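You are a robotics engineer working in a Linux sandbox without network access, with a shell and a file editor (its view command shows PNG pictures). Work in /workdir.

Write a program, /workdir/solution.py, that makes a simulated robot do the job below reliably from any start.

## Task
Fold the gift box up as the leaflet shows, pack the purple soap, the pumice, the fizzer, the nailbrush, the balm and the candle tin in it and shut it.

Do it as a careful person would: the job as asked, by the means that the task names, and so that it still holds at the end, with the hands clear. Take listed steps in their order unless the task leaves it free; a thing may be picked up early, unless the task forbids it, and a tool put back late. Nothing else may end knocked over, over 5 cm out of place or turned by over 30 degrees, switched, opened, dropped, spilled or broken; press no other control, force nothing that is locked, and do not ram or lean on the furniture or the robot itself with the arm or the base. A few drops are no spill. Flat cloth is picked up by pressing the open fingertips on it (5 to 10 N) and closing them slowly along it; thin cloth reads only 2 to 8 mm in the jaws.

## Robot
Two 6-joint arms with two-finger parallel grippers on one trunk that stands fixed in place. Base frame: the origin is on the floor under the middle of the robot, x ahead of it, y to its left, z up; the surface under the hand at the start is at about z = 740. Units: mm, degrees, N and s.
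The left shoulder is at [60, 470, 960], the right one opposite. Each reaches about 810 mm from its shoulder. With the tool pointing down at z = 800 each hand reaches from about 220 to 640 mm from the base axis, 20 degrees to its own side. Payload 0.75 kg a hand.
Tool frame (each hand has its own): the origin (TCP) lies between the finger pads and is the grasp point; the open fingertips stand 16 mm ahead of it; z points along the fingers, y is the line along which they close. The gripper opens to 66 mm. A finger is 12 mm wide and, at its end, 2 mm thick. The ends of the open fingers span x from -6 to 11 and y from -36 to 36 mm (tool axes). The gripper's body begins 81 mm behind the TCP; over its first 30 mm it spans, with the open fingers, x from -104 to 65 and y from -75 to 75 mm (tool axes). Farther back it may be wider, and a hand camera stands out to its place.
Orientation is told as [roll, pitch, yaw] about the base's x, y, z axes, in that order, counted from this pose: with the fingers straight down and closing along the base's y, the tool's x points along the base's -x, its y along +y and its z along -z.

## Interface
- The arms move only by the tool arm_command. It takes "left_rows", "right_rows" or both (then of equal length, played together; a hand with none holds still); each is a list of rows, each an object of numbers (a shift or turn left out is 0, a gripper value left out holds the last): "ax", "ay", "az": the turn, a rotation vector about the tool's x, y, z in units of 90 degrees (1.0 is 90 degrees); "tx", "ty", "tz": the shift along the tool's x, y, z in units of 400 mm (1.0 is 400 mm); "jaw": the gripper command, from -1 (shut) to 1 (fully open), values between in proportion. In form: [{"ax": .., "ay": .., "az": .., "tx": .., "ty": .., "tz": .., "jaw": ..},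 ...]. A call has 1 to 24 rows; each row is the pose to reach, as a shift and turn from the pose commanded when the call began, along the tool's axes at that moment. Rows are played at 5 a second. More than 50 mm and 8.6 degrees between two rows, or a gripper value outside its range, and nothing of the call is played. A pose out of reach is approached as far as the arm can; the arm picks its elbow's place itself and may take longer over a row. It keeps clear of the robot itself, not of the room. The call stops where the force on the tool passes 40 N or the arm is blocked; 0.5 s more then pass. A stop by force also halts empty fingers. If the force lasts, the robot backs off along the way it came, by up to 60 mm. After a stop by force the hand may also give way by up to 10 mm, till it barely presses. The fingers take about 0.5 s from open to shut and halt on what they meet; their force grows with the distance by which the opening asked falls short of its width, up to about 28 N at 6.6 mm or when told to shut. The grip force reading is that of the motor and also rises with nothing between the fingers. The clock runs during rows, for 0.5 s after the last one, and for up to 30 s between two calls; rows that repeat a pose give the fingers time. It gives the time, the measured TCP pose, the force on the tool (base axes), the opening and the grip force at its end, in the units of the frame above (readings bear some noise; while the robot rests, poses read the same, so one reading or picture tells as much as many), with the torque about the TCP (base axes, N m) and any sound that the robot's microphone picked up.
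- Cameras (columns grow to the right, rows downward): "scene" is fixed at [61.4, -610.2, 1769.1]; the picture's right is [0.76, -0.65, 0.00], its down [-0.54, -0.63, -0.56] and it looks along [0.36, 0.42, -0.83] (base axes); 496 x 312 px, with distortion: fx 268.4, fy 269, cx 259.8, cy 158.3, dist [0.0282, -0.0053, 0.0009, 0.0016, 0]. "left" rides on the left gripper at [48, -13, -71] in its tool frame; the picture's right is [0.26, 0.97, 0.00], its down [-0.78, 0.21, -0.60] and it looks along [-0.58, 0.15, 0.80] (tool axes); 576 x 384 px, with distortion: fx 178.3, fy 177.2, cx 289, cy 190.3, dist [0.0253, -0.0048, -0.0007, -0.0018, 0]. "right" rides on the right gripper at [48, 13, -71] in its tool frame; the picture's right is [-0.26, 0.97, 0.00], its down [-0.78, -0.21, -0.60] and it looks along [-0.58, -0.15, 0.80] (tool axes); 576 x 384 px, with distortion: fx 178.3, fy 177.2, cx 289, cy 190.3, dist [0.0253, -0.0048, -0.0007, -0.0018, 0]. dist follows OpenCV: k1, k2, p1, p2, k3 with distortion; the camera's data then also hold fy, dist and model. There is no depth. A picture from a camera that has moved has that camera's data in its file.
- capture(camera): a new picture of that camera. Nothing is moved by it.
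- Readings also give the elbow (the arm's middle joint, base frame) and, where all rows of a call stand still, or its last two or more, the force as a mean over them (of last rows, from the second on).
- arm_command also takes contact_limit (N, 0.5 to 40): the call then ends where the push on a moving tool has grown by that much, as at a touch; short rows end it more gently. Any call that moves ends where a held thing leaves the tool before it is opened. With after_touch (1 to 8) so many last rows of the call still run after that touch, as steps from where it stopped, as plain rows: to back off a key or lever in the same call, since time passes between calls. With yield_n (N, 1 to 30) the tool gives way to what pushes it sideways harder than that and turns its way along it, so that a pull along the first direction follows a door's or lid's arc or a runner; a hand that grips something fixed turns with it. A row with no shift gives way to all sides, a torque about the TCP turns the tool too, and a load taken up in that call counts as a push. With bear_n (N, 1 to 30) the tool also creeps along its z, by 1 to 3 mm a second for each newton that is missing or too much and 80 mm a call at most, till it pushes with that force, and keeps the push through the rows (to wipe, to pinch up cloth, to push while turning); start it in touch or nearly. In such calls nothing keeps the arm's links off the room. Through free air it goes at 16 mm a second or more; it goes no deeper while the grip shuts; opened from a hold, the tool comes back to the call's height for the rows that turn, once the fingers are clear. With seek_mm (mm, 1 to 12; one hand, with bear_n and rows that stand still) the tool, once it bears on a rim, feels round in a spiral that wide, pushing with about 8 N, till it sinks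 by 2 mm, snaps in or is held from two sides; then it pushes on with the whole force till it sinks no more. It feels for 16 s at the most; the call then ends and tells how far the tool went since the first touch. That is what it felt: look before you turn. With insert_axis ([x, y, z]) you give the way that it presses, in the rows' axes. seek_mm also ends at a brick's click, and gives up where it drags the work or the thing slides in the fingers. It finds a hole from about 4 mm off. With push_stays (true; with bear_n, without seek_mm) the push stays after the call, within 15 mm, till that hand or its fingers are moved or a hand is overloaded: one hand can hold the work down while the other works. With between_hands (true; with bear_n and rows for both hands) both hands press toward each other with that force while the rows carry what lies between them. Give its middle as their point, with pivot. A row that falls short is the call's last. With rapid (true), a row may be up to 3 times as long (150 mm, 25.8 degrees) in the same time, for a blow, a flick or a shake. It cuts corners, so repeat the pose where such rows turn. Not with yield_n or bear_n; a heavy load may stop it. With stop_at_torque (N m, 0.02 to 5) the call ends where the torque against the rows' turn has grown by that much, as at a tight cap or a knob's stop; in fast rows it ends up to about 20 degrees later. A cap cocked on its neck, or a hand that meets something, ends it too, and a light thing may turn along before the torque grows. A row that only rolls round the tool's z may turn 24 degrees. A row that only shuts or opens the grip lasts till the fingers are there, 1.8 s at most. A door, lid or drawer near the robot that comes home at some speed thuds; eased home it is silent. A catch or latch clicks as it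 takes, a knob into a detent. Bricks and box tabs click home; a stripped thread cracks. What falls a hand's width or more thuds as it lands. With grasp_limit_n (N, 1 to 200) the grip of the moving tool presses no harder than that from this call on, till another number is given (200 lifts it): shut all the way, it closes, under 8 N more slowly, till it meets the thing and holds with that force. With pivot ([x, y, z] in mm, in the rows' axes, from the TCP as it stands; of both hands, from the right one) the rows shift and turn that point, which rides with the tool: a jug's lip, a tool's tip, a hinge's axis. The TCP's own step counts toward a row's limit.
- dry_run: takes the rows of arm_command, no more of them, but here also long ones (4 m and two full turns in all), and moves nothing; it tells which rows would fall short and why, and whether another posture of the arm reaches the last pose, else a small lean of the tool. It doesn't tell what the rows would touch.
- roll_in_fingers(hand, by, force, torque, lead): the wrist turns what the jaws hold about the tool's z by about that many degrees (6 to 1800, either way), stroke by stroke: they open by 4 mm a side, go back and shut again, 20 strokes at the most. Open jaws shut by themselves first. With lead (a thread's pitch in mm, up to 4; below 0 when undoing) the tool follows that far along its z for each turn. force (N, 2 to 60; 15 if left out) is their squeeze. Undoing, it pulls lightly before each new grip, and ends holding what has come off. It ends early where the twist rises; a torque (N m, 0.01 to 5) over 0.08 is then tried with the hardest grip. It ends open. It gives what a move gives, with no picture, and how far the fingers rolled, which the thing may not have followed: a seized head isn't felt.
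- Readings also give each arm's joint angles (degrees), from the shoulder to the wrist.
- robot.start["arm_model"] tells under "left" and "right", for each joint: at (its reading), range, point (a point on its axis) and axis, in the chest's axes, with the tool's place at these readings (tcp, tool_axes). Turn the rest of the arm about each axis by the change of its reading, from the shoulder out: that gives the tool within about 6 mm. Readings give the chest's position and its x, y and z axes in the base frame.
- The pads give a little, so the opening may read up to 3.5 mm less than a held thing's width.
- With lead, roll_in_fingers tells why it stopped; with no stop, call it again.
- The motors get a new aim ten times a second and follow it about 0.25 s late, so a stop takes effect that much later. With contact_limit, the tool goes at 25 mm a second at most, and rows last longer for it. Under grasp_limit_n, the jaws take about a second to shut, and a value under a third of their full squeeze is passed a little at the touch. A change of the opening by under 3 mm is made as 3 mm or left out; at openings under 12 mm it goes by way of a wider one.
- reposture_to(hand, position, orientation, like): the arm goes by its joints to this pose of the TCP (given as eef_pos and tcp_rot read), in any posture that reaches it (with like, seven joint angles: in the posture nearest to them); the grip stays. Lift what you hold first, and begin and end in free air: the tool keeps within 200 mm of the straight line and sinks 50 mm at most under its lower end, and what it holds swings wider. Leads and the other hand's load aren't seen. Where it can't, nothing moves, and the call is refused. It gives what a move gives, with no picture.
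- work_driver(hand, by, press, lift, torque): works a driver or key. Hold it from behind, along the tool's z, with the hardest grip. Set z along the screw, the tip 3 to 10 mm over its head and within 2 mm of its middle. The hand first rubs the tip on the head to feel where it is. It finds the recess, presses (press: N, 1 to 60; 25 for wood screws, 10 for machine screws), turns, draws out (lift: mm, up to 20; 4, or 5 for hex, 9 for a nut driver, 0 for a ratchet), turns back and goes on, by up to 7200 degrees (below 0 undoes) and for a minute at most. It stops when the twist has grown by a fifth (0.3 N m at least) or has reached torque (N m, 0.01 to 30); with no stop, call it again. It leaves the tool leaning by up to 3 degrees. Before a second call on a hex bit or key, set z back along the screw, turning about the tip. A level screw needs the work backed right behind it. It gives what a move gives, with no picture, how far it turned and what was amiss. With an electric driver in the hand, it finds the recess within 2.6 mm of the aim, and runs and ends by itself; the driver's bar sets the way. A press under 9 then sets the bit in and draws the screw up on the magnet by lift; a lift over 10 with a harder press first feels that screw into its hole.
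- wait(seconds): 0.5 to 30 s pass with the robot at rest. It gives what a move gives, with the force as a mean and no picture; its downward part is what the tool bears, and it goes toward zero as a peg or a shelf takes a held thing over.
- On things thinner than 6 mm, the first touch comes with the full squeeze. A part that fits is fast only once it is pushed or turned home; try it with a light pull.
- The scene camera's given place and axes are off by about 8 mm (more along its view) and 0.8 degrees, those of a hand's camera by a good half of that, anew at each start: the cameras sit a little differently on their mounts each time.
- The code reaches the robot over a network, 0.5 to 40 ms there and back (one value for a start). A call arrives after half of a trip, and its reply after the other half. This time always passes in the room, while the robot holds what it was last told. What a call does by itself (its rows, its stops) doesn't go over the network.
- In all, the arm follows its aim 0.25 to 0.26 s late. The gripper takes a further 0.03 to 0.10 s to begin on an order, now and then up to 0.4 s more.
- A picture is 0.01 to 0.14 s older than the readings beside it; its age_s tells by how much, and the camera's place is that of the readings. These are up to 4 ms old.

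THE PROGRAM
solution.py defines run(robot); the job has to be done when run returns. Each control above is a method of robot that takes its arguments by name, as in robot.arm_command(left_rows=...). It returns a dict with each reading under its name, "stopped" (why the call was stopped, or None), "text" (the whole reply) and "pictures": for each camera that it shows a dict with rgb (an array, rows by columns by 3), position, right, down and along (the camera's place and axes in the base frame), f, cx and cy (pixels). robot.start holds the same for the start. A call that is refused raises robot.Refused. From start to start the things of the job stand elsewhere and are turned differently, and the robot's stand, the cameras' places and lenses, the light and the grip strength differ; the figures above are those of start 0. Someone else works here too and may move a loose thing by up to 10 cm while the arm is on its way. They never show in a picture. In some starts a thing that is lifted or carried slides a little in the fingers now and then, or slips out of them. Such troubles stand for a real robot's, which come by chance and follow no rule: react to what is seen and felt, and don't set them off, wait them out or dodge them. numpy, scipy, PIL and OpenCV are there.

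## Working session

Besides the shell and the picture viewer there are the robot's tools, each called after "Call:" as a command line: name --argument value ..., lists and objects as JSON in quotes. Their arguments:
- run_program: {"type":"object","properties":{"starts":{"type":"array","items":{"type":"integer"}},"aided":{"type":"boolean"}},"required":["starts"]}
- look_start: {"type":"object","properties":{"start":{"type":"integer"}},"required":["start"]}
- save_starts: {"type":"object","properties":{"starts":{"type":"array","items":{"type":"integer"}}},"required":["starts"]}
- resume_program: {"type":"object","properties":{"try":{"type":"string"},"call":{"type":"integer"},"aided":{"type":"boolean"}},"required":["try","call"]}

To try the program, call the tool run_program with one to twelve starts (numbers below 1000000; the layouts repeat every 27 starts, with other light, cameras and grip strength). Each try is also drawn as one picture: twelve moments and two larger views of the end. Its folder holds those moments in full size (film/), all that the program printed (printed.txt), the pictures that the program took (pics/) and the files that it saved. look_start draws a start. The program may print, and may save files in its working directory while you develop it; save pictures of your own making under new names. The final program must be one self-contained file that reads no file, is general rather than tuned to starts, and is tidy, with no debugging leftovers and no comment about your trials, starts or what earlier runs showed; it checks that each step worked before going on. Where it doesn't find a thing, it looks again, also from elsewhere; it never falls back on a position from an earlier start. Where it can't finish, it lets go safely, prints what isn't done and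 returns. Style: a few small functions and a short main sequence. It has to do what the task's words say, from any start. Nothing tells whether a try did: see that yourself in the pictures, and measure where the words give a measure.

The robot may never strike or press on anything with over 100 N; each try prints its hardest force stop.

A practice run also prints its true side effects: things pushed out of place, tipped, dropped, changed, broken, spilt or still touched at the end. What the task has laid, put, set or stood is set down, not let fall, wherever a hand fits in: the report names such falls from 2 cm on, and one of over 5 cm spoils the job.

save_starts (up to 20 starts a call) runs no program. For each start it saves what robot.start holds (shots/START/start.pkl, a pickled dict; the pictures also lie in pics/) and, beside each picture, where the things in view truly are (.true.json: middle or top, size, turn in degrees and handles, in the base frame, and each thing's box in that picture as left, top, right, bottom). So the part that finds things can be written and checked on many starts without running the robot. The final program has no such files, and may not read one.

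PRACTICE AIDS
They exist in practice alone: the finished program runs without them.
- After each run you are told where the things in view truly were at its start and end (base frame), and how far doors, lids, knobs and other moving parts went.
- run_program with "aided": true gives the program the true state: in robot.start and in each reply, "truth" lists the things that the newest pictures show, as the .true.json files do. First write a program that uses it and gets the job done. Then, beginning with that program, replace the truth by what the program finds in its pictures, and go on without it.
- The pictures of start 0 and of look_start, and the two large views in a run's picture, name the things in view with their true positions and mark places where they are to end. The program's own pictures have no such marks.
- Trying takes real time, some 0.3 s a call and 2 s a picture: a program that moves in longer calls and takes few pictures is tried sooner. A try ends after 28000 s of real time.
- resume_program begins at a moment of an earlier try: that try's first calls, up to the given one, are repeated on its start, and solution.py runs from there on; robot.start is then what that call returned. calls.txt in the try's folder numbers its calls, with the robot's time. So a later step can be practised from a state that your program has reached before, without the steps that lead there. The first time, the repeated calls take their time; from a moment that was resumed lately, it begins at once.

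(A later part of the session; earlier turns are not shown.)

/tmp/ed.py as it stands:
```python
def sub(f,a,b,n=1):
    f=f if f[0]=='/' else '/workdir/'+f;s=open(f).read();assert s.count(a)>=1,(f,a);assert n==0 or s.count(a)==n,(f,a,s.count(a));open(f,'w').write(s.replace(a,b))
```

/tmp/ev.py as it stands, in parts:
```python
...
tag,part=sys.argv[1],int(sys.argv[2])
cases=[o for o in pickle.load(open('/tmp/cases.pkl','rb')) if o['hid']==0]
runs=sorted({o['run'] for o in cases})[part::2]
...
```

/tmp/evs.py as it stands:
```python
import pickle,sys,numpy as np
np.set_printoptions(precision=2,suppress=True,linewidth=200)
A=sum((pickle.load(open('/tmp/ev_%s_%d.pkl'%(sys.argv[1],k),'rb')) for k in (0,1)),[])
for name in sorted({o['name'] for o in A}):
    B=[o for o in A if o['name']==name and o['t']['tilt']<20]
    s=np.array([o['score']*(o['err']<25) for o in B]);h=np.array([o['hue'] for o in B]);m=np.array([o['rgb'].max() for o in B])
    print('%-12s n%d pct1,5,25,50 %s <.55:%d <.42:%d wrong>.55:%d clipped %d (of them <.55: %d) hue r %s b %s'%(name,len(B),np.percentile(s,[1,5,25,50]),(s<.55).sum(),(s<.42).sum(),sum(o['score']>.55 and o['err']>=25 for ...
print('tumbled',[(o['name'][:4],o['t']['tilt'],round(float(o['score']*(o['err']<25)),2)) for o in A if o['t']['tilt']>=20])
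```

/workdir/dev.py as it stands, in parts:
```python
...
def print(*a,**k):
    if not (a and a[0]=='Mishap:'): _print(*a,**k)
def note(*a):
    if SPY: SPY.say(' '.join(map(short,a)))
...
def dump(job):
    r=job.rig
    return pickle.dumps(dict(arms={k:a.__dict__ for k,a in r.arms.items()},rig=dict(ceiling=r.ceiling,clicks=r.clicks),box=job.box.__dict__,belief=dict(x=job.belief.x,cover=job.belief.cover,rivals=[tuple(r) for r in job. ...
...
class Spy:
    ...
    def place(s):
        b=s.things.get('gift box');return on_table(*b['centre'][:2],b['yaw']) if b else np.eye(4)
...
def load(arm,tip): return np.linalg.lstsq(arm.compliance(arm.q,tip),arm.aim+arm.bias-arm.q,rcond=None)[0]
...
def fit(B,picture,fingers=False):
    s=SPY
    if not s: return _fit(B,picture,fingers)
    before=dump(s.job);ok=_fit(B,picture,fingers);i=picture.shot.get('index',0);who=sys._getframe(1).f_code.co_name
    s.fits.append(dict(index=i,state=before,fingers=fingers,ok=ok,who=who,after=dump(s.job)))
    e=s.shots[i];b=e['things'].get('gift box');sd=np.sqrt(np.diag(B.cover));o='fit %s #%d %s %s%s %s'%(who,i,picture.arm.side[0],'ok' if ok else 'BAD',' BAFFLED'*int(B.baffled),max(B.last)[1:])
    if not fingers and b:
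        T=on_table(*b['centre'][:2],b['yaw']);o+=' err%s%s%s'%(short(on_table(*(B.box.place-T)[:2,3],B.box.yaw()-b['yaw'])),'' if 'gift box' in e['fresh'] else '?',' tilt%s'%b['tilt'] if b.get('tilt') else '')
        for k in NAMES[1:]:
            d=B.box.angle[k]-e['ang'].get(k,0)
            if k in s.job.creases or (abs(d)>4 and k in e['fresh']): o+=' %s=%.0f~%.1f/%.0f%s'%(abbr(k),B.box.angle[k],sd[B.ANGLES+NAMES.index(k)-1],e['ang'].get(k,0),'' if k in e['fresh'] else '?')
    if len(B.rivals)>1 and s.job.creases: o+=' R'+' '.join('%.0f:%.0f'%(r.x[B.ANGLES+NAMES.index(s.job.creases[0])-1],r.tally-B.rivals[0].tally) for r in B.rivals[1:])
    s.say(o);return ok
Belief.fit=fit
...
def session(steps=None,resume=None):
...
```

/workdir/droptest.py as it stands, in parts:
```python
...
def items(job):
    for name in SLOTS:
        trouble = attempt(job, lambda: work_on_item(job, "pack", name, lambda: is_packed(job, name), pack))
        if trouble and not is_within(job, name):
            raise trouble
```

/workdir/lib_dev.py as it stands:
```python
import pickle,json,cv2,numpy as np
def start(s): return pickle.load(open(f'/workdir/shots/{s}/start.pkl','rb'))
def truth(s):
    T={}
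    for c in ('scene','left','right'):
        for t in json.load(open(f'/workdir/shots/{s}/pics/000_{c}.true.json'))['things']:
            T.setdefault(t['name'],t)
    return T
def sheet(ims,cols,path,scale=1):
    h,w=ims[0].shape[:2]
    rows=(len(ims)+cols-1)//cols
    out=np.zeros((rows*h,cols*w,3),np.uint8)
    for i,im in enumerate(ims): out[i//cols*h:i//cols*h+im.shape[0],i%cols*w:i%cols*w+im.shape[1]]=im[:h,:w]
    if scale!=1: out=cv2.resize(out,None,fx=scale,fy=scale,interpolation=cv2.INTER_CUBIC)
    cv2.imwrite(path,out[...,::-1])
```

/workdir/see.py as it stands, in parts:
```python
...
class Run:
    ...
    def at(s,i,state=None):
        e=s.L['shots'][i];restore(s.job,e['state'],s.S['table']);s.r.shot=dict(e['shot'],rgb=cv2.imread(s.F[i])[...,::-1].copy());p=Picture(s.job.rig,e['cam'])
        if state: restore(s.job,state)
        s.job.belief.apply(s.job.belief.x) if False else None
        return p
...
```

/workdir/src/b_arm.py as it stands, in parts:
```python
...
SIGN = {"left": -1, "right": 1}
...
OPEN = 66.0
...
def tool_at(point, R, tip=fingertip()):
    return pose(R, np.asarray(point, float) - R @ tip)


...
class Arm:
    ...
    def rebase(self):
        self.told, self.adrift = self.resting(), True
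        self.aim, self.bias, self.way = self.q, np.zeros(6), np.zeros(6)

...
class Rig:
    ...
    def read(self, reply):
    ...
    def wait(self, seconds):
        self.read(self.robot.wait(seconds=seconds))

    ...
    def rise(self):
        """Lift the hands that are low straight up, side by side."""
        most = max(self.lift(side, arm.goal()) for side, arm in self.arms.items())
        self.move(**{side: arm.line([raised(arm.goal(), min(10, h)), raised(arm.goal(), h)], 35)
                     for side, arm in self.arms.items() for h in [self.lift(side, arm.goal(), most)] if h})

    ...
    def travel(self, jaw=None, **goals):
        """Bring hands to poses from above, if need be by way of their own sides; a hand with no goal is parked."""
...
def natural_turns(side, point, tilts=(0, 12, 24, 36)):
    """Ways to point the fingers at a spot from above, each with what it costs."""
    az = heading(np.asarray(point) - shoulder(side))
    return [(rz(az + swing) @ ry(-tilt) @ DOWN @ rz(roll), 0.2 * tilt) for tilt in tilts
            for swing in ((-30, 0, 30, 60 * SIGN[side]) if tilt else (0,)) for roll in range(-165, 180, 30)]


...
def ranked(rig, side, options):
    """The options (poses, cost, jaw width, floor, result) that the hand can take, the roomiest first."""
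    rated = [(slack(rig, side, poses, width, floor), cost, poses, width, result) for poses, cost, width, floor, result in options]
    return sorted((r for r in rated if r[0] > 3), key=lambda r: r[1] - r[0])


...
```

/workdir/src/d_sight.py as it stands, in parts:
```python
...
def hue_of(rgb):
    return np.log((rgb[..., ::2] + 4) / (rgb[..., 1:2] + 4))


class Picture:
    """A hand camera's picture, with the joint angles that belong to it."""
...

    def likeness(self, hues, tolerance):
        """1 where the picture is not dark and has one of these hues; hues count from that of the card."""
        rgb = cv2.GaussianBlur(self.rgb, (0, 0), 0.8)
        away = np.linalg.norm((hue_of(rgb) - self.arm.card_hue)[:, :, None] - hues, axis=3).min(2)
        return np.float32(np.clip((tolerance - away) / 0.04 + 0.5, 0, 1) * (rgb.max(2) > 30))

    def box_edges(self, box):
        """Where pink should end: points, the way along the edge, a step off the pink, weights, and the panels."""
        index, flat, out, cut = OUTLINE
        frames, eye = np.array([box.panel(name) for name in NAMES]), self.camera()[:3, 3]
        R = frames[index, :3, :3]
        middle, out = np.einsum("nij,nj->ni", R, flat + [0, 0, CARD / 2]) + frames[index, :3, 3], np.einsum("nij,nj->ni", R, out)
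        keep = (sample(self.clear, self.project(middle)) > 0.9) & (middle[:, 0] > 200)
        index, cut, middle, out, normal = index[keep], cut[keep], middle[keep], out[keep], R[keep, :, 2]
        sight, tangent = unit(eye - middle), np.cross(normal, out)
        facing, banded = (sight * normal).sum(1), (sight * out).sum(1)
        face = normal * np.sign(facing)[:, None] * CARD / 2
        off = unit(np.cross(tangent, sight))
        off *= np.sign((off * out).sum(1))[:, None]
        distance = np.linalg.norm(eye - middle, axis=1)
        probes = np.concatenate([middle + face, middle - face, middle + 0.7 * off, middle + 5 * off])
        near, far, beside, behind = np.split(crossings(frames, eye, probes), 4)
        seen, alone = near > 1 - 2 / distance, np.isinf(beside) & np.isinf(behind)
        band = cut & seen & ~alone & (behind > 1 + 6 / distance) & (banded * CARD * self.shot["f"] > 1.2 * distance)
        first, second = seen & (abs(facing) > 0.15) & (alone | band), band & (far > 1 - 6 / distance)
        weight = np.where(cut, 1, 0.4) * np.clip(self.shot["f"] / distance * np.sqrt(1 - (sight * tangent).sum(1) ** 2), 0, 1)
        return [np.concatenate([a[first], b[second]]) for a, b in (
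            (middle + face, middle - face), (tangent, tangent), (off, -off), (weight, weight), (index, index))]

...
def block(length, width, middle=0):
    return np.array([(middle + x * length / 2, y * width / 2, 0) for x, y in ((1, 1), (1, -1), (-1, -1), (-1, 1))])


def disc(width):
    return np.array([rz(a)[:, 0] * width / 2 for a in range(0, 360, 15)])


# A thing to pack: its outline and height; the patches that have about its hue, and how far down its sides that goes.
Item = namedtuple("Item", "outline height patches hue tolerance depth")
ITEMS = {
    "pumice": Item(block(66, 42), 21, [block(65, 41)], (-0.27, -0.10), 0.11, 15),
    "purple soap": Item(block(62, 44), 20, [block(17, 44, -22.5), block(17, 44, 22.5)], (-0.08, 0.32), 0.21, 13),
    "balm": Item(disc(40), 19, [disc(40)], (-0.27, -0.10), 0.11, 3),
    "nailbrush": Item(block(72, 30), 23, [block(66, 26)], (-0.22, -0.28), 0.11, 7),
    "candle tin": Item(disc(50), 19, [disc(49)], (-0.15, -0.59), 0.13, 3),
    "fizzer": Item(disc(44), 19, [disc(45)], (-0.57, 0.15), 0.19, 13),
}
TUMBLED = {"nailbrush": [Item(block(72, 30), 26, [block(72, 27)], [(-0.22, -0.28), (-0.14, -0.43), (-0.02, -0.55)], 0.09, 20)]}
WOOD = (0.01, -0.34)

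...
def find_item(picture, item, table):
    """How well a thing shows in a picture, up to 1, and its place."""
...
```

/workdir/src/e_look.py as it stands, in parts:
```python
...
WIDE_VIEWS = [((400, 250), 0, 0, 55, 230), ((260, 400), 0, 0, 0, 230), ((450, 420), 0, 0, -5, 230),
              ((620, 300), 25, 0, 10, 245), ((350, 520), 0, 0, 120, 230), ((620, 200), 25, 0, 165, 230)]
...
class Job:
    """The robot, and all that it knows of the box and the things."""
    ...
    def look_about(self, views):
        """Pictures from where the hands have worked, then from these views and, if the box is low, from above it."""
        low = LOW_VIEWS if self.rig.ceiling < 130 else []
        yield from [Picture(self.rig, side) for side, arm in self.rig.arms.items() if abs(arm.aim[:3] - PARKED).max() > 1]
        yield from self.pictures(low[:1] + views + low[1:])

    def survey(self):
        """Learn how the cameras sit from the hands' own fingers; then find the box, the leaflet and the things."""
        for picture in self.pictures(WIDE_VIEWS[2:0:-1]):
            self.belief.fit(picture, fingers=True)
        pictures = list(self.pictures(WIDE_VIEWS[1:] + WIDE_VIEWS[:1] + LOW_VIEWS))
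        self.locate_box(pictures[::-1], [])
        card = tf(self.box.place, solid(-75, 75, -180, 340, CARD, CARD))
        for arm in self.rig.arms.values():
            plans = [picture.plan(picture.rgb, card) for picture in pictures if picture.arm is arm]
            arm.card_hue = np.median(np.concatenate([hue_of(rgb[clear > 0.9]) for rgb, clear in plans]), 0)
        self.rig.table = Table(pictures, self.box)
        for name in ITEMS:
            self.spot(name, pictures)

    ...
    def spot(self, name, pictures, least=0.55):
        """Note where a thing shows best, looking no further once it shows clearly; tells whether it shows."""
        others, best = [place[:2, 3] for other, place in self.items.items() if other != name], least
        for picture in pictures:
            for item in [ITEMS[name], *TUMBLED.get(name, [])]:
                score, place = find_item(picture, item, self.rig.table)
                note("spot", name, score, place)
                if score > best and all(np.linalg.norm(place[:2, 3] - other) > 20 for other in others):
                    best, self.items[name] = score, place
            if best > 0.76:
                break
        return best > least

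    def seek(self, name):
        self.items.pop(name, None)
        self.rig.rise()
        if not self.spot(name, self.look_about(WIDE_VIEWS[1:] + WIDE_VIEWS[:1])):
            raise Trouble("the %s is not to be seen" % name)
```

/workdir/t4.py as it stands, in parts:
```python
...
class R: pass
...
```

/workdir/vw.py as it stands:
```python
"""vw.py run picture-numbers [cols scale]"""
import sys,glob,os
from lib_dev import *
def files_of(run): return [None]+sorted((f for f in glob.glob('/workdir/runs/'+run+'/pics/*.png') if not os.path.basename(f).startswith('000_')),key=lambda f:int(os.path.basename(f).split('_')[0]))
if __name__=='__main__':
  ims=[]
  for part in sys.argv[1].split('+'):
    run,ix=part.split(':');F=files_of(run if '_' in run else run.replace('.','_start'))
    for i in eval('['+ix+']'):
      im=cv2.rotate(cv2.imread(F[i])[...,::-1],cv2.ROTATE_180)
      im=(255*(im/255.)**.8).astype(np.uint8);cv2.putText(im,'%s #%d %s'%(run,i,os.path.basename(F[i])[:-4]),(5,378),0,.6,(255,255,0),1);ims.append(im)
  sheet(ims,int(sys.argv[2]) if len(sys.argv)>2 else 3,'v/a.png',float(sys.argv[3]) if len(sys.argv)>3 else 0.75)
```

```bash
cd /workdir; cp -r src old/src_092; python3 - <<'E'
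exec(open('/tmp/ed.py').read())
sub('src/d_sight.py','''        """1 where the picture is not dark and has one of these hues; hues count from that of the card."""
        rgb = cv2.GaussianBlur(self.rgb, (0, 0), 0.8)
        away = np.linalg.norm((hue_of(rgb) - self.arm.card_hue)[:, :, None] - hues, axis=3).min(2)
        return np.float32(np.clip((tolerance - away) / 0.04 + 0.5, 0, 1) * (rgb.max(2) > 30))
''','''        """1 where the picture is not dark and has one of these hues, or may have but for overexposure; hues count from the card's."""
        rgb, away = cv2.GaussianBlur(self.rgb, (0, 0), 0.8), np.inf
        for hue in np.reshape(hues, (-1, 2)) + self.arm.card_hue:
            colour = np.exp([hue[0], 0, hue[1]])
            unclipped = np.clip(rgb[..., [colour.argmin()]] * colour / colour.min(), rgb, np.maximum(rgb, 3 * rgb - 440))
            away = np.minimum(away, np.linalg.norm(hue_of(unclipped) - hue, axis=2))
        return np.float32(np.clip((tolerance - away) / 0.04 + 0.5, 0, 1) * (rgb.max(2) > 30))
''')
sub('src/d_sight.py','''TUMBLED = {"nailbrush": [Item(block(72, 30), 26, [block(72, 27)], [(-0.22, -0.28), (-0.14, -0.43), (-0.02, -0.55)], 0.09, 20)]}
''','''BRUSH_HUES = [(-0.22, -0.28), (-0.14, -0.43), (-0.02, -0.55), (0.11, -0.62)]
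TUMBLED = {"nailbrush": [Item(block(72, 30), 26, [block(72, 27)], BRUSH_HUES, 0.09, 20)]}
''')
import pickle
A=[o for o in pickle.load(open('/tmp/cases.pkl','rb')) if o['run'][:3] in ('073','074','080','082','089','092')]
pickle.dump(A,open('/tmp/cases.pkl','wb'))
for k in (0,1):
    A=[o for o in pickle.load(open('/tmp/ev_old_%d.pkl'%k,'rb')) if o['run'][:3] in ('073','074','080','082','089','092')]
    pickle.dump(A,open('/tmp/ev_old_%d.pkl'%k,'wb'))
E
export OMP_NUM_THREADS=1 OPENBLAS_NUM_THREADS=1; time (python3 /tmp/ev.py new 0 & python3 /tmp/ev.py new 1; wait); python3 /tmp/evs.py old | cut -c1-130; python3 /tmp/evs.py new | cut -c1-130
cat > /tmp/cmp.py <<'E'
import pickle,sys,numpy as np
L=lambda t:{(o['run'],o['i'],o['name']):o for k in (0,1) for o in pickle.load(open('/tmp/ev_%s_%d.pkl'%(t,k),'rb'))}
A,B=L(sys.argv[1]),L(sys.argv[2])
f=lambda o:o['score']*(o['err']<25)
up=[(k,f(A[k]),f(B[k])) for k in B if k in A and f(B[k])-f(A[k])>.08];dn=[(k,f(A[k]),f(B[k])) for k in B if k in A and f(B[k])-f(A[k])<-.03]
print(len(up),'better',len(dn),'worse')
for k,a,b in dn[:25]: print(k,'%.2f %.2f'%(a,b),'err %.0f score %.2f'%(B[k]['err'],B[k]['score']))
print('wrong',[(k,round(float(o['score']),2),round(float(A[k]['score']),2)) for k,o in B.items() if o['err']>=25 and o['score']>.5])
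E
python3 /tmp/cmp.py old new
```

```text
balm         n427 pct1,5,25,50 [0.   0.   0.61 0.7 ] <.55:59 <.42:55 wrong>.55:3 clipped 59 (of them <.55: 14) hue r [-0.33 -0.29 
candle tin   n338 pct1,5,25,50 [0.   0.   0.   0.76] <.55:99 <.42:95 wrong>.55:0 clipped 34 (of them <.55: 16) hue r [-0.24 -0.16 
fizzer       n345 pct1,5,25,50 [0.   0.   0.28 0.82] <.55:92 <.42:90 wrong>.55:0 clipped 35 (of them <.55: 3) hue r [-0.6  -0.58  
nailbrush    n438 pct1,5,25,50 [0.   0.   0.47 0.76] <.55:113 <.42:108 wrong>.55:0 clipped 7 (of them <.55: 7) hue r [-0.25 -0.23 
pumice       n501 pct1,5,25,50 [0.   0.   0.66 0.76] <.55:80 <.42:58 wrong>.55:1 clipped 2 (of them <.55: 2) hue r [-0.28 -0.27  0
purple soap  n392 pct1,5,25,50 [0.   0.   0.63 0.77] <.55:73 <.42:60 wrong>.55:0 clipped 5 (of them <.55: 3) hue r [-0.14 -0.09  0
tumbled [('balm', 35, 0.66), ('balm', 35, 0.61), ('balm', 35, 0.64), ('balm', 35, 0.0), ('balm', 35, 0.62), ('balm', 35, 0.57), ('
balm         n427 pct1,5,25,50 [0.   0.   0.61 0.7 ] <.55:57 <.42:54 wrong>.55:2 clipped 58 (of them <.55: 12) hue r [-0.33 -0.29 
candle tin   n338 pct1,5,25,50 [0.   0.   0.   0.76] <.55:96 <.42:90 wrong>.55:0 clipped 34 (of them <.55: 11) hue r [-0.24 -0.16 
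fizzer       n345 pct1,5,25,50 [0.   0.   0.28 0.82] <.55:91 <.42:90 wrong>.55:0 clipped 35 (of them <.55: 2) hue r [-0.6  -0.58  
nailbrush    n438 pct1,5,25,50 [0.   0.   0.46 0.75] <.55:112 <.42:108 wrong>.55:0 clipped 7 (of them <.55: 7) hue r [-0.25 -0.23 
pumice       n501 pct1,5,25,50 [0.   0.   0.66 0.76] <.55:80 <.42:58 wrong>.55:1 clipped 2 (of them <.55: 2) hue r [-0.28 -0.27  0
purple soap  n392 pct1,5,25,50 [0.   0.   0.59 0.73] <.55:80 <.42:59 wrong>.55:0 clipped 5 (of them <.55: 4) hue r [-0.14 -0.09  0
tumbled [('balm', 35, 0.66), ('balm', 35, 0.61), ('balm', 35, 0.64), ('balm', 35, 0.0), ('balm', 35, 0.62), ('balm', 35, 0.57), ('
17 better 93 worse
('073_start56', 24, 'purple soap') 0.79 0.60 err 1 score 0.60
('073_start56', 80, 'purple soap') 0.66 0.52 err 5 score 0.52
('073_start56', 108, 'purple soap') 0.75 0.68 err 4 score 0.68
('073_start56', 117, 'purple soap') 0.74 0.56 err 3 score 0.56
('073_start56', 123, 'purple soap') 0.75 0.56 err 3 score 0.56
('073_start56', 125, 'purple soap') 0.82 0.66 err 4 score 0.66
('073_start56', 128, 'purple soap') 0.74 0.59 err 4 score 0.59
('073_start76', 22, 'purple soap') 0.59 0.55 err 4 score 0.55
('073_start76', 25, 'purple soap') 0.71 0.67 err 1 score 0.67
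('073_start76', 27, 'purple soap') 0.62 0.54 err 3 score 0.54
('073_start76', 43, 'purple soap') 0.71 0.66 err 1 score 0.66
('073_start76', 45, 'purple soap') 0.57 0.39 err 3 score 0.39
('073_start76', 61, 'purple soap') 0.71 0.66 err 1 score 0.66
('073_start76', 81, 'purple soap') 0.60 0.54 err 3 score 0.54
('073_start76', 97, 'purple soap') 0.71 0.64 err 1 score 0.64
('074_start103', 130, 'purple soap') 0.81 0.69 err 2 score 0.69
('074_start103', 133, 'purple soap') 0.85 0.66 err 2 score 0.66
('074_start60', 128, 'purple soap') 0.78 0.73 err 0 score 0.73
('074_start60', 130, 'purple soap') 0.81 0.64 err 3 score 0.64
('074_start62', 129, 'purple soap') 0.78 0.64 err 4 score 0.64
('074_start62', 131, 'purple soap') 0.83 0.78 err 1 score 0.78
('080_start279', 28, 'nailbrush') 0.75 0.71 err 10 score 0.71
('080_start301', 170, 'purple soap') 0.82 0.77 err 4 score 0.77
('080_start307', 97, 'purple soap') 0.70 0.61 err 4 score 0.61
('080_start307', 136, 'purple soap') 0.74 0.50 err 5 score 0.50
wrong [(('073_start67', 26, 'balm'), 0.58, 0.58), (('074_start78', 145, 'pumice'), 0.5, 0.5), (('080_start301', 48, 'balm'), 0.54, 0.54), (('080_start321', 154, 'pumice'), 0.5, 0.5), (('080_start321', 154, 'balm'), 0.63, 0.63), (('080_start293', 28, 'balm'), 0.53, 0.53), (('080_start313', 123, 'balm'), 0.55, 0.55), (('092_start422', 161, 'pumice'), 0.69, 0.69)]
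real	2m4.791s
user	3m40.372s
sys	0m9.487s
```

```bash
cd /workdir; python3 - <<'E'
import re
s=open('src/d_sight.py').read();o=open('old/src_092/d_sight.py').read()
f=lambda t:t[t.index('    def likeness'):t.index('    def box_edges')]
open('src/d_sight.py','w').write(s.replace(f(s),f(o)))
import pickle,numpy as np
np.set_printoptions(precision=2,suppress=True,linewidth=200)
A=sum((pickle.load(open('/tmp/ev_old_%d.pkl'%k,'rb')) for k in (0,1)),[])
for name in ('candle tin','fizzer','nailbrush','balm','purple soap','pumice'):
    B=[o for o in A if o['name']==name and o['rgb'].max()>238 and o['score']*(o['err']<25)<.66 and np.linalg.norm(o['hue'])>.12]
    print(name,len(B))
    for o in sorted(B,key=lambda o:o['score'])[:14 if name[0] in 'cfn' else 4]: print('  ',o['run'][:3],o['run'][9:],o['i'],o['rgb'].round(),o['hue'],'%.2f e%.0f'%(o['score'],o['err']))
E
```

```text
candle tin 11
   092 422 149 [239. 234. 232.] [-0.33 -0.04] 0.08 e100
   092 412 143 [251. 245. 153.] [-0.32 -0.5 ] 0.21 e9
   082 338 135 [251. 232. 147.] [-0.27 -0.47] 0.27 e3
   092 412 137 [252. 242. 147.] [-0.31 -0.53] 0.34 e10
   092 412 131 [253. 240. 145.] [-0.29 -0.54] 0.38 e11
   092 426 143 [249. 227. 147.] [-0.22 -0.46] 0.39 e8
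   074 62 49 [252. 232. 147.] [-0.24 -0.52] 0.56 e2
   082 322 131 [240. 202. 124.] [-0.18 -0.48] 0.60 e6
   080 304 137 [238. 220. 144.] [-0.18 -0.49] 0.61 e16
   074 78 151 [244. 198. 112.] [-0.07 -0.56] 0.64 e5
   074 60 142 [241. 210. 130.] [-0.19 -0.49] 0.65 e5
fizzer 1
   074 78 152 [206. 254. 255.] [-0.45  0.  ] 0.43 e6
nailbrush 0
balm 42
   092 412 118 [248. 245. 245.] [-0.31 -0.06] 0.34 e137
   092 422 140 [255. 255. 255.] [-0.33 -0.03] 0.36 e109
   074 78 151 [243. 222. 207.] [-0.16 -0.07] 0.36 e2
   082 327 124 [254. 254. 252.] [-0.34 -0.05] 0.41 e131
purple soap 0
pumice 0
```

```bash
cd /workdir; python3 vw.py 092.422:149+082.314:157+092.412:131 3 0.8; python3 - <<'E'
import sys
sys.path.insert(0,'/workdir')
exec(open('/workdir/see.py').read())
A=sum((pickle.load(open('/tmp/ev_old_%d.pkl'%k,'rb')) for k in (0,1)),[])
B=[o for o in A if o['name']=='candle tin' and o['hue'][1]>-.42 and o['hue'][0]<-.15]
for o in B: print(o['run'],o['i'],o['t']['centre'],o['t']['tilt'],o['rgb'].round(),(o['hue']*100).round(),'%.2f'%o['score'])
E
```

```text
082_start314 157 [475.0, -514.0, 749.0] 0 [210. 214. 219.] [-30.  -7.] 0.08
092_start422 149 [472.0, -516.0, 749.0] 0 [239. 234. 232.] [-33.  -4.] 0.08
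```

View /workdir/v/a.png

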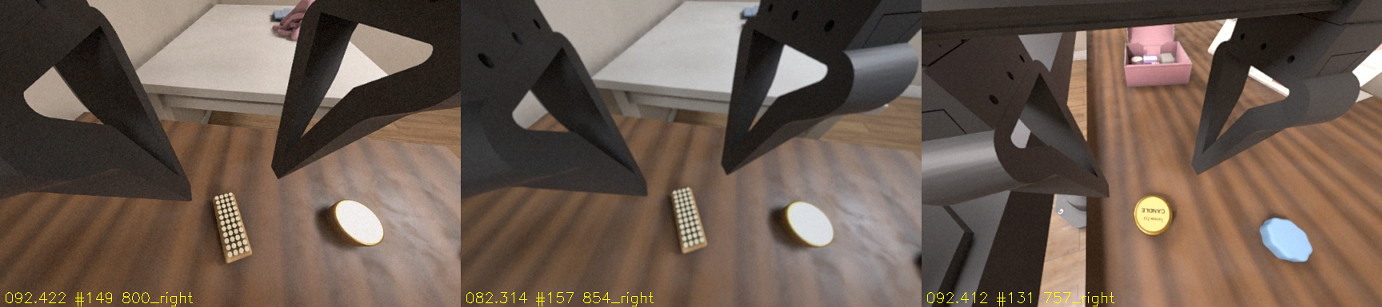

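```bash
cd /workdir; grep -B1 "does not lie where it did" runs/0{73,74,80,82,89,92}_start*/log.txt | grep " spot " | cut -c6-150 | sed 's/log.txt//' | awk '{$2="";$3="";print}' | head -50; cat runs/0{73,74,80,82,89,92}_start*/log.txt | grep -c " take "
```

```text
073_start76/-   spot pumice BAD 0.42 (235,255,30) #111 true (659,154,66) z750 tilt0
092_start412/-   spot candle tin BAD 0.38 (285,-428,0) #131 true (296,-430,162) z749 tilt0
587
```

```bash
cd /workdir; python3 - <<'E'
exec(open('/tmp/ed.py').read())
sub('src/d_sight.py','''[disc(49)], (-0.15, -0.59), 0.13, 3),''','''[disc(49)], [(-0.15, -0.59), (-0.26, -0.51)], 0.13, 3),''')
sub('src/d_sight.py','''(-0.57, 0.15), 0.19, 13),''','''(-0.56, 0.12), 0.19, 13),''')
sub('src/d_sight.py','''the patches that have about its hue, and''','''the patches that have about its hue (or its hue in glare), and''')
sub('src/e_look.py','''    def survey(self):''','''    def look_over(self, points):
        """Pictures of spots on the table from clear above them, by each hand that gets there, in two postures."""
        rig = self.rig
        for point, side in itertools.product(points, SIGN):
            views = [([view], cost, OPEN, 0, view) for R, cost in natural_turns(side, point)
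                     for view in [tool_at(point + rig.ceiling * R[:, 2] / R[2, 2], R)]]
            for *_, view in ranked(rig, side, views)[:8:7]:
                rig.travel(jaw={side: OPEN}, **{side: view})
                rig.wait(0.5)
                yield Picture(rig, side)

    def survey(self):''')
sub('src/e_look.py','''looking no further once it shows clearly; tells whether it shows."""''','''looking no further once it shows clearly; tells how well it shows, if at all."""''')
sub('src/e_look.py','''        return best > least
''','''        return best * (best > least)
''')
sub('src/e_look.py','''        self.items.pop(name, None)
        self.rig.rise()
        if not self.spot(name, self.look_about(WIDE_VIEWS[1:] + WIDE_VIEWS[:1])):
            raise''','''        """Look for a thing from afar; then from close by, where something like it showed and round the box."""
        self.items.pop(name, None)
        self.rig.rise()
        if self.spot(name, self.look_about(WIDE_VIEWS[1:] + WIDE_VIEWS[:1]), 0.25) > 0.55:
            return
        hint = [self.items.pop(name)[:3, 3]] if name in self.items else []
        if not self.spot(name, self.look_over(hint + list(self.box.place[:3, 3] + disc(280)[::6])), 0.45):
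            raise''')
E
sed -i 's/    return ok$/    return ok/' dev.py
export OMP_NUM_THREADS=1 OPENBLAS_NUM_THREADS=1; (python3 /tmp/ev.py new 0 "candle tin,fizzer,nailbrush" & python3 /tmp/ev.py new 1 "candle tin,fizzer,nailbrush"; wait); python3 /tmp/evs.py new | cut -c1-130; python3 /tmp/cmp.py old new
```

```text
candle tin   n338 pct1,5,25,50 [0.   0.   0.   0.78] <.55:90 <.42:90 wrong>.55:0 clipped 34 (of them <.55: 11) hue r [-0.24 -0.16 
fizzer       n345 pct1,5,25,50 [0.   0.   0.28 0.83] <.55:91 <.42:90 wrong>.55:0 clipped 35 (of them <.55: 2) hue r [-0.6  -0.58  
nailbrush    n438 pct1,5,25,50 [0.   0.   0.47 0.75] <.55:113 <.42:108 wrong>.55:0 clipped 7 (of them <.55: 7) hue r [-0.25 -0.23 
tumbled [('nail', 110, 0.65), ('nail', 110, 0.53), ('nail', 110, 0.65)]
26 better 8 worse
('080_start279', 28, 'nailbrush') 0.75 0.71 err 10 score 0.71
('082_start279', 28, 'nailbrush') 0.76 0.72 err 9 score 0.72
('082_start279', 29, 'nailbrush') 0.68 0.62 err 8 score 0.62
('082_start279', 33, 'nailbrush') 0.76 0.72 err 8 score 0.72
('073_start63', 23, 'nailbrush') 0.65 0.60 err 12 score 0.60
('073_start63', 24, 'nailbrush') 0.75 0.67 err 7 score 0.67
('092_start414', 27, 'nailbrush') 0.67 0.60 err 9 score 0.60
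('092_start414', 28, 'nailbrush') 0.77 0.66 err 6 score 0.66
wrong []
```

```bash
cd /workdir; python3 - <<'E'
import pickle,sys,numpy as np
np.set_printoptions(precision=2,suppress=True)
L=lambda t:{(o['run'],o['i'],o['name']):o for k in (0,1) for o in pickle.load(open('/tmp/ev_%s_%d.pkl'%(t,k),'rb'))}
A,B=L('old'),L('new')
for name in ('candle tin','fizzer','nailbrush'):
    K=[k for k in B if k[2]==name and A[k]['err']<25 and B[k]['err']<25 and A[k]['score']>.42]
    d=np.array([np.linalg.norm(A[k]['pl'][:2,3]-B[k]['pl'][:2,3]) for k in K]);ds=np.array([B[k]['score']-A[k]['score'] for k in K])
    print(name,len(K),'shift pct50,95,100',np.percentile(d,[50,95,100]),'dscore pct 0,5,50,95',np.percentile(ds,[0,5,50,95]))
print([(k,o['rgb'].round(),o['hue']) for k,o in B.items() if k[2]=='candle tin' and o['score']<.55 and np.linalg.norm(o['hue'])>.15 and o['rgb'].max()>100][:8])
E
```

```text
candle tin 243 shift pct50,95,100 [0. 0. 1.] dscore pct 0,5,50,95 [0.   0.   0.   0.15]
fizzer 255 shift pct50,95,100 [0.   1.   1.41] dscore pct 0,5,50,95 [-0.    0.    0.01  0.02]
nailbrush 333 shift pct50,95,100 [0.   1.   5.83] dscore pct 0,5,50,95 [-0.11  0.    0.    0.  ]
[(('082_start314', 157, 'candle tin'), array([210., 214., 219.], dtype=float32), array([-0.3 , -0.07], dtype=float32)), (('092_start422', 149, 'candle tin'), array([239., 234., 232.], dtype=float32), array([-0.33, -0.04], dtype=float32))]
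```

```bash
cd /workdir; cat > /tmp/fp.py <<'E'
import sys,glob
sys.path.insert(0,'/workdir')
exec(open('/workdir/see.py').read())
cv2.setNumThreads(1)
out=[]
for d in sorted(glob.glob('/workdir/runs/092_start*/log.pkl'))[int(sys.argv[1])::2]:
    run=d.split('/')[-2];R=Run(run.replace('_start','.'))
    for i in list(R.L['shots'])[26::4]:
        e=R.L['shots'][i];p=R.at(i)
        for name in ('candle tin','fizzer','nailbrush'):
            s,pl=max((find_item(p,x,R.job.rig.table) for x in [ITEMS[name],*TUMBLED.get(name,[])]),key=lambda r:r[0])
            if s>.36 and np.linalg.norm(pl[:2,3]-e['things'][name]['centre'][:2])>30: print(run,i,name,'%.2f'%s,pl[:2,3].round(),e['things'][name]['centre'],name in e['fresh'])
E
export OMP_NUM_THREADS=1 OPENBLAS_NUM_THREADS=1; (python3 /tmp/fp.py 0 & python3 /tmp/fp.py 1; wait) | head -30
cat > solution.py <<'E'
exec(open('/workdir/dev.py').read())
TUMBLED["nailbrush"]=[TUMBLED["nailbrush"][0]._replace(hue=BRUSH_HUES[:3])]
_over=Job.look_over
def over(job,points):
    TUMBLED["nailbrush"]=[TUMBLED["nailbrush"][0]._replace(hue=BRUSH_HUES)]
    note('look over',[tuple(p[:2]) for p in points])
    return _over(job,points)
Job.look_over=over
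run=session([pack_things,shut_box],resume=('092_start422',737))
E
```

```text
092_start424 39 nailbrush 0.48 [ 214. -116.] [323.0, -370.0, 751.0] True
092_start410 35 nailbrush 0.39 [517. 652.] [269.0, -493.0, 751.0] True
092_start414 63 nailbrush 0.42 [ 209. -289.] [288.0, -489.0, 751.0] True
092_start425 127 nailbrush 0.37 [393. 637.] [565.0, -487.0, 751.0] True
```

Call:
resume_program --try "092_start422" --call 737 --aided true

```text
start 422: the program ran to its end; ended at 1467 s after 109 calls; force stops 0; side effects: none; picture: runs/093_start422/film.png
truly, at the start (base frame, mm): gift box middle [491.0, 58.0, 741.0], turned 156.0 degrees; purple soap middle [338.0, 230.0, 750.0], turned -40.0 degrees; gift box inside top [490.0, 56.0, 743.0], turned 156.0 degrees; pumice middle [411.0, 473.0, 750.0], turned 34.0 degrees; fizzer middle [450.0, -383.0, 749.0], turned -104.0 degrees; nailbrush middle [687.0, -382.0, 751.0], turned -55.0 degrees; balm middle [408.0, 327.0, 749.0], turned 108.0 degrees; candle tin middle [556.0, -338.0, 749.0], turned 151.0 degrees; gift box right side middle [388.0, 104.0, 741.0], turned to 0.0 degrees (shut 90.0, open 0.0); gift box right back ear middle [340.0, -2.0, 741.0], turned to 0.0 degrees (shut 90.0, open 0.0); gift box right front ear middle [437.0, 211.0, 741.0], turned to -0.0 degrees (shut 90.0, open 0.0); gift box back wall middle [442.0, -49.0, 741.0], turned to -0.0 degrees (shut 90.0, open 0.0); gift box front wall middle [539.0, 165.0, 741.0], turned to -0.0 degrees (shut 90.0, open 0.0); gift box right lid wing middle [302.0, -112.0, 741.0], turned to 0.0 degrees (shut 90.0, open 0.0); gift box wall top middle [551.0, 191.0, 741.0], turned to -0.0 degrees (shut 90.0, open 0.0); gift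 box inner wall middle [563.0, 217.0, 741.0], turned to 0.0 degrees (shut 90.0, open 0.0)
truly, at the end (base frame, mm): gift box wall top middle [380.0, 79.0, 793.0], turned to 86.3 degrees (shut 90.0, open 0.0); gift box back wall middle [411.0, -100.0, 767.0], turned to 87.6 degrees (shut 90.0, open 0.0); gift box front wall middle [379.0, 82.0, 767.0], turned to 89.5 degrees (shut 90.0, open 0.0); gift box inner wall middle [381.0, 75.0, 768.0], turned to 92.9 degrees (shut 90.0, open 0.0); gift box lid middle [396.0, -16.0, 790.0], turned to 93.9 degrees (shut 90.0, open 0.0); gift box right side middle [310.0, -23.0, 767.0], turned to 89.6 degrees (shut 90.0, open 0.0); gift box left side middle [481.0, 6.0, 767.0], turned to 89.6 degrees (shut 90.0, open 0.0); leaflet middle [777.0, 104.0, 873.0], turned -99.0 degrees
truly, parts that move: gift box right side turns from 90 (shut) to 0 (open) degrees: 0 at the start, 0 to 153.8 on the way, 89.6 at the end; gift box right back ear turns from 90 (shut) to 0 (open) degrees: 0 at the start, -46.4 to 153.6 on the way, 89.4 at the end; gift box right front ear turns from 90 (shut) to 0 (open) degrees: -0 at the start, -46 to 153.8 on the way, 89.6 at the end; gift box back wall turns from 90 (shut) to 0 (open) degrees: -0 at the start, -1 to 87.6 on the way, 87.6 at the end; gift box front wall turns from 90 (shut) to 0 (open) degrees: -0 at the start, -0.2 to 90.6 on the way, 89.5 at the end; gift box right lid wing turns from 90 (shut) to 0 (open) degrees: 0 at the start, 0 to 158.3 on the way, 91.5 at the end; gift box wall top turns from 90 (shut) to 0 (open) degrees: -0 at the start, -0.1 to 88.2 on the way, 86.3 at the end; gift box inner wall turns from 90 (shut) to 0 (open) degrees: 0 at the start, 0 to 128.9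 on the way, 92.9 at the end
DONE t=1467 cpu=4
```

```bash
cd /workdir; grep -v " fit " runs/093_start422/log.txt | cut -c1-170 | head -40
```

```text
 737 1280 == pack nailbrush | box (395,-4,-169) front=88 rim=92 inner=92 back=33 flap=78 s+=90 w+=92 be+=90 fe+=90 s-=89 w-=88 be-=91 fe-=82
 737 1280 score ((21,right))
 741 1288 spot nailbrush ok 0.77 (620,-487,114) #1 true (618,-492,-66) z751 tilt0
 747 1296 slip left
 747 1296 slip right
 748 1297 take nailbrush right (90,0,0) level -0.2 w 21.2
 756 1311 set right 3 short 7.0 w 21.2
 760 1315 spot nailbrush ok 0.70 (397,-47,99) #3 true (397,-50,-79) z754 tilt0
 761 1319 == pack candle tin | box (394,-4,-169) front=88 rim=92 inner=92 back=33 flap=78 s+=89 w+=91 be+=90 fe+=90 s-=89 w-=88 be-=91 fe-=82
 761 1319 score ((17,right))
 768 1330 spot candle tin ok 0.80 (473,-513,0) #4 true (472,-516,131) z749 tilt0
 774 1338 take candle tin right (30,0,0) level -0.8 w 48.3
 784 1355 set right -4 short 5.6 w 48.3
 788 1360 spot candle tin ok 0.82 (440,-38,0) #6 true (442,-41,-139) z752 tilt0
 790 1368 == pack fizzer | box (394,-4,-169) front=88 rim=92 inner=92 back=33 flap=78 s+=89 w+=92 be+=90 fe+=90 s-=89 w-=88 be-=90 fe-=82
 790 1368 score ((21,right))
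 795 1378 spot fizzer ok 0.85 (334,-492,0) #7 true (333,-494,-121) z749 tilt0
 801 1386 take fizzer right (210,0,0) level -0.3 w 42.8
 810 1402 set right -4 short 5.9 w 42.8
 814 1406 spot fizzer ok 0.84 (358,-57,0) #9 true (355,-58,-32) z752 tilt0
 816 1415 == shut the lid | box (397,-8,-170) front=87 rim=92 inner=92 back=33 flap=78 s+=89 w+=92 be+=86 fe+=90 s-=90 w-=88 be-=89 fe-=82
 816 1415 right gap 16 room 30 30
 825 1436 peek 140 #11 (393,-9,-170) fe+=91 front=90 rim=86 inner=93 flap=78 w-=88 lid=46 fe-=91 | left p[ -2. -82.  55.] e[ 1.9  2.  -0.3] L[ -0.5   0.1 -11.5] w0.0
 828 1439 peek 161 #12 (393,-8,-170) fe+=90 front=89 rim=86 inner=93 flap=78 w-=88 lid=68 fe-=90 | left p[  -3. -106.   80.] e[ 1.   1.1 -0.3] L[-0.1 -0.7  0.9] w0.0
 830 1442 peek flap in #13 (395,-7,-170) fe+=90 front=89 rim=86 inner=93 flap=110 w-=88 lid=67 fe-=90 | left p[ -4. -70.  75.] e[-2.3 -6.1 -7.1] L[0.  1.8 3.7] w0.0
 832 1444 peek 173 #14 (395,-8,-170) fe+=90 front=89 rim=86 inner=93 flap=125 w-=88 lid=83 fe-=90 | left p[ -3. -68.  63.] e[-0.8 -3.2 -2.2] L[-3.2  7.6 -2.2] w0.0
 832 1444 lid short by 3.6
 837 1450 peek pressed #15 (395,-9,-170) fe+=90 front=90 rim=86 inner=93 flap=86 w-=88 lid=94 fe-=90 | left p[   0. -125.   77.] e[2.  0.4 1.6] L[-3.2  4.6 -4.2] w0.0
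 837 1450 lid short by -8.4
```

```bash
cd /workdir; sed -n 285,293p runs/092_start422/log.txt | cut -c1-150; grep -n "^ *7[45][0-9]" runs/092_start422/calls.txt | cut -c1-110 | sed -n 7,18p
```

```text
 737 1280 == pack nailbrush | box (395,-4,-169) front=88 rim=92 inner=92 back=33 flap=78 s+=90 w+=92 be+=90 fe+=90 s-=89 w-=88 be-=91 fe-=82
 737 1280 score ((21,right))
 741 1288 spot nailbrush ok 0.77 (621,-490,114) #149 true (618,-492,-66) z751 tilt0
 747 1296 take nailbrush right (90,0,0) level -0.2 w 29.2
 748 1298 slip left
 748 1298 slip right
 751 1306 TROUBLE stopped in row 8 (right hand): the held thing left the tool; the commanded pose is now the measured one
 783 1340 spot nailbrush BAD 0.47 (282,-160,123) #162 true (283,-159,-53) z754 tilt110
 783 1340 TROUBLE the nailbrush is not to be seen
746:746 1294.0 s arm_command
747:747 1296.2 s arm_command
748:748 1297.9 s arm_command
749:749 1298.6 s arm_command
750:750 1304.0 s arm_command
751:751 1306.5 s arm_command
752:752 1308.0 s arm_command
753:753 1309.5 s arm_command
754:754 1310.6 s arm_command
755:755 1310.7 s capture
756:756 1311.6 s reposture_to
757:757 1312.3 s reposture_to
```

```bash
cd /workdir; cat > solution.py <<'E'
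exec(open('/workdir/dev.py').read())
TUMBLED["nailbrush"]=[TUMBLED["nailbrush"][0]._replace(hue=BRUSH_HUES[:3])]
_over=Job.look_over
def over(job,points):
    TUMBLED["nailbrush"]=[TUMBLED["nailbrush"][0]._replace(hue=BRUSH_HUES)]
    note('look over',[tuple(p[:2]) for p in points])
    return _over(job,points)
Job.look_over=over
def first(job):
    for a in job.rig.arms.values(): a.rebase()
    job.seek('nailbrush')
run=session([first,pack_things,shut_box],resume=('092_start422',753))
E
```

```text
(no output)
```

Call:
resume_program --try "092_start422" --call 753 --aided true

```text
start 422: the program ran to its end; ended at 1487 s after 111 calls; force stops 0; side effects: none; picture: runs/094_start422/film.png
truly, at the start (base frame, mm): gift box middle [491.0, 58.0, 741.0], turned 156.0 degrees; purple soap middle [338.0, 230.0, 750.0], turned -40.0 degrees; gift box inside top [490.0, 56.0, 743.0], turned 156.0 degrees; pumice middle [411.0, 473.0, 750.0], turned 34.0 degrees; fizzer middle [450.0, -383.0, 749.0], turned -104.0 degrees; nailbrush middle [687.0, -382.0, 751.0], turned -55.0 degrees; balm middle [408.0, 327.0, 749.0], turned 108.0 degrees; candle tin middle [556.0, -338.0, 749.0], turned 151.0 degrees; gift box right side middle [388.0, 104.0, 741.0], turned to 0.0 degrees (shut 90.0, open 0.0); gift box right back ear middle [340.0, -2.0, 741.0], turned to 0.0 degrees (shut 90.0, open 0.0); gift box right front ear middle [437.0, 211.0, 741.0], turned to -0.0 degrees (shut 90.0, open 0.0); gift box back wall middle [442.0, -49.0, 741.0], turned to -0.0 degrees (shut 90.0, open 0.0); gift box front wall middle [539.0, 165.0, 741.0], turned to -0.0 degrees (shut 90.0, open 0.0); gift box right lid wing middle [302.0, -112.0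, 741.0], turned to 0.0 degrees (shut 90.0, open 0.0); gift box wall top middle [551.0, 191.0, 741.0], turned to -0.0 degrees (shut 90.0, open 0.0); gift box inner wall middle [563.0, 217.0, 741.0], turned to 0.0 degrees (shut 90.0, open 0.0)
truly, at the end (base frame, mm): gift box wall top middle [379.0, 77.0, 793.0], turned to 86.4 degrees (shut 90.0, open 0.0); gift box back wall middle [410.0, -101.0, 767.0], turned to 87.6 degrees (shut 90.0, open 0.0); gift box front wall middle [378.0, 81.0, 767.0], turned to 89.5 degrees (shut 90.0, open 0.0); gift box inner wall middle [379.0, 74.0, 768.0], turned to 92.8 degrees (shut 90.0, open 0.0); gift box lid middle [395.0, -17.0, 790.0], turned to 93.9 degrees (shut 90.0, open 0.0); gift box right side middle [309.0, -25.0, 767.0], turned to 89.6 degrees (shut 90.0, open 0.0); gift box left side middle [479.0, 5.0, 767.0], turned to 89.6 degrees (shut 90.0, open 0.0); leaflet middle [777.0, 104.0, 873.0], turned -99.0 degrees
truly, parts that move: gift box right side turns from 90 (shut) to 0 (open) degrees: 0 at the start, 0 to 89.6 on the way, 89.6 at the end; gift box right back ear turns from 90 (shut) to 0 (open) degrees: 0 at the start, 0 to 89.4 on the way, 89.4 at the end; gift box right front ear turns from 90 (shut) to 0 (open) degrees: -0 at the start, -0 to 90.9 on the way, 89.6 at the end; gift box back wall turns from 90 (shut) to 0 (open) degrees: -0 at the start, -0 to 87.6 on the way, 87.6 at the end; gift box front wall turns from 90 (shut) to 0 (open) degrees: -0 at the start, -0 to 90.6 on the way, 89.5 at the end; gift box right lid wing turns from 90 (shut) to 0 (open) degrees: 0 at the start, 0 to 91.5 on the way, 91.3 at the end; gift box wall top turns from 90 (shut) to 0 (open) degrees: -0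 at the start, -0 to 86.4 on the way, 86.4 at the end; gift box inner wall turns from 90 (shut) to 0 (open) degrees: 0 at the start, 0 to 92.8 on the way, 92.8 at the end
DONE t=1487 cpu=4
```

```bash
cd /workdir; grep -v " fit \| peek " runs/094_start422/log.txt | cut -c1-170 | head -50
```

```text
 755 1313 spot nailbrush ok 0.82 (396,-50,102) #1 true (395,-53,-79) z754 tilt0
 755 1313 == pack nailbrush | box (395,-4,-169) front=88 rim=92 inner=92 back=33 flap=78 s+=90 w+=92 be+=90 fe+=90 s-=89 w-=88 be-=91 fe-=82
 755 1313 score ((22,right))
 761 1322 spot nailbrush ok 0.75 (398,-48,99) #2 true (395,-53,-79) z754 tilt0
 767 1330 take nailbrush right (-90,0,0) level -0.8 w 29.2
 768 1332 slip left
 768 1332 slip right
 775 1338 set right 3 short 8.0 w 21.2
 779 1342 spot nailbrush ok 0.72 (401,-53,99) #4 true (397,-56,-79) z754 tilt0
 780 1343 == pack candle tin | box (395,-5,-170) front=88 rim=92 inner=92 back=33 flap=78 s+=89 w+=92 be+=90 fe+=90 s-=89 w-=88 be-=91 fe-=82
 780 1343 score ((17,right))
 786 1352 spot candle tin ok 0.80 (473,-513,0) #5 true (472,-516,131) z749 tilt0
 792 1359 take candle tin right (30,0,0) level -0.6 w 48.3
 802 1376 set right -4 short 8.7 w 48.3
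 806 1380 spot candle tin ok 0.82 (444,-37,0) #7 true (445,-42,-139) z752 tilt0
 808 1389 == pack fizzer | box (395,-3,-169) front=88 rim=92 inner=92 back=32 flap=78 s+=89 w+=92 be+=90 fe+=90 s-=89 w-=88 be-=90 fe-=82
 808 1389 score ((21,right))
 813 1399 spot fizzer ok 0.84 (336,-491,0) #8 true (333,-494,-121) z749 tilt0
 819 1406 take fizzer right (210,0,0) level -0.1 w 42.8
 828 1422 set right -4 short 7.0 w 42.8
 832 1427 spot fizzer ok 0.85 (361,-55,0) #10 true (357,-57,-32) z752 tilt0
 834 1435 == shut the lid | box (395,-3,-169) front=88 rim=92 inner=92 back=32 flap=78 s+=89 w+=92 be+=90 fe+=90 s-=89 w-=88 be-=90 fe-=82
 834 1435 right gap 16 room 30 30
 850 1464 lid short by 3.3
 855 1471 lid short by -7.4
```

```bash
cd /workdir; cat droptest.py
```

```text
exec(open('/workdir/dev.py').read())
_follow=Rig.follow;DROPS={}
def follow(rig,side,stations,*a,**k):
    f=sys._getframe(1)
    if f.f_code.co_name=='pack' and len(rig.arms[side].load) and f.f_locals['name'] in DROPS:
        x=DROPS.pop(f.f_locals['name']);x=x if x>=0 else len(stations)-1+x;n=min(int(x),len(stations)-2)
        _follow(rig,side,stations[:n+1]+[between(stations[n],stations[n+1],x-n)],*a,**k)
        note('DROP at',tf(inv(SPY.job.box.place)@rig.arms[side].now(),fingertip()));rig.arms[side].load=rig.arms[side].load[:0]
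        _follow(rig,side,[rig.arms[side].goal()]*3,jaw=[rig.arms[side].width+6]);raise Trouble('test drop')
    return _follow(rig,side,stations,*a,**k)
Rig.follow=follow
def items(job):
    for name in SLOTS:
        trouble = attempt(job, lambda: work_on_item(job, "pack", name, lambda: is_packed(job, name), pack))
        if trouble and not is_within(job, name):
            raise trouble
```

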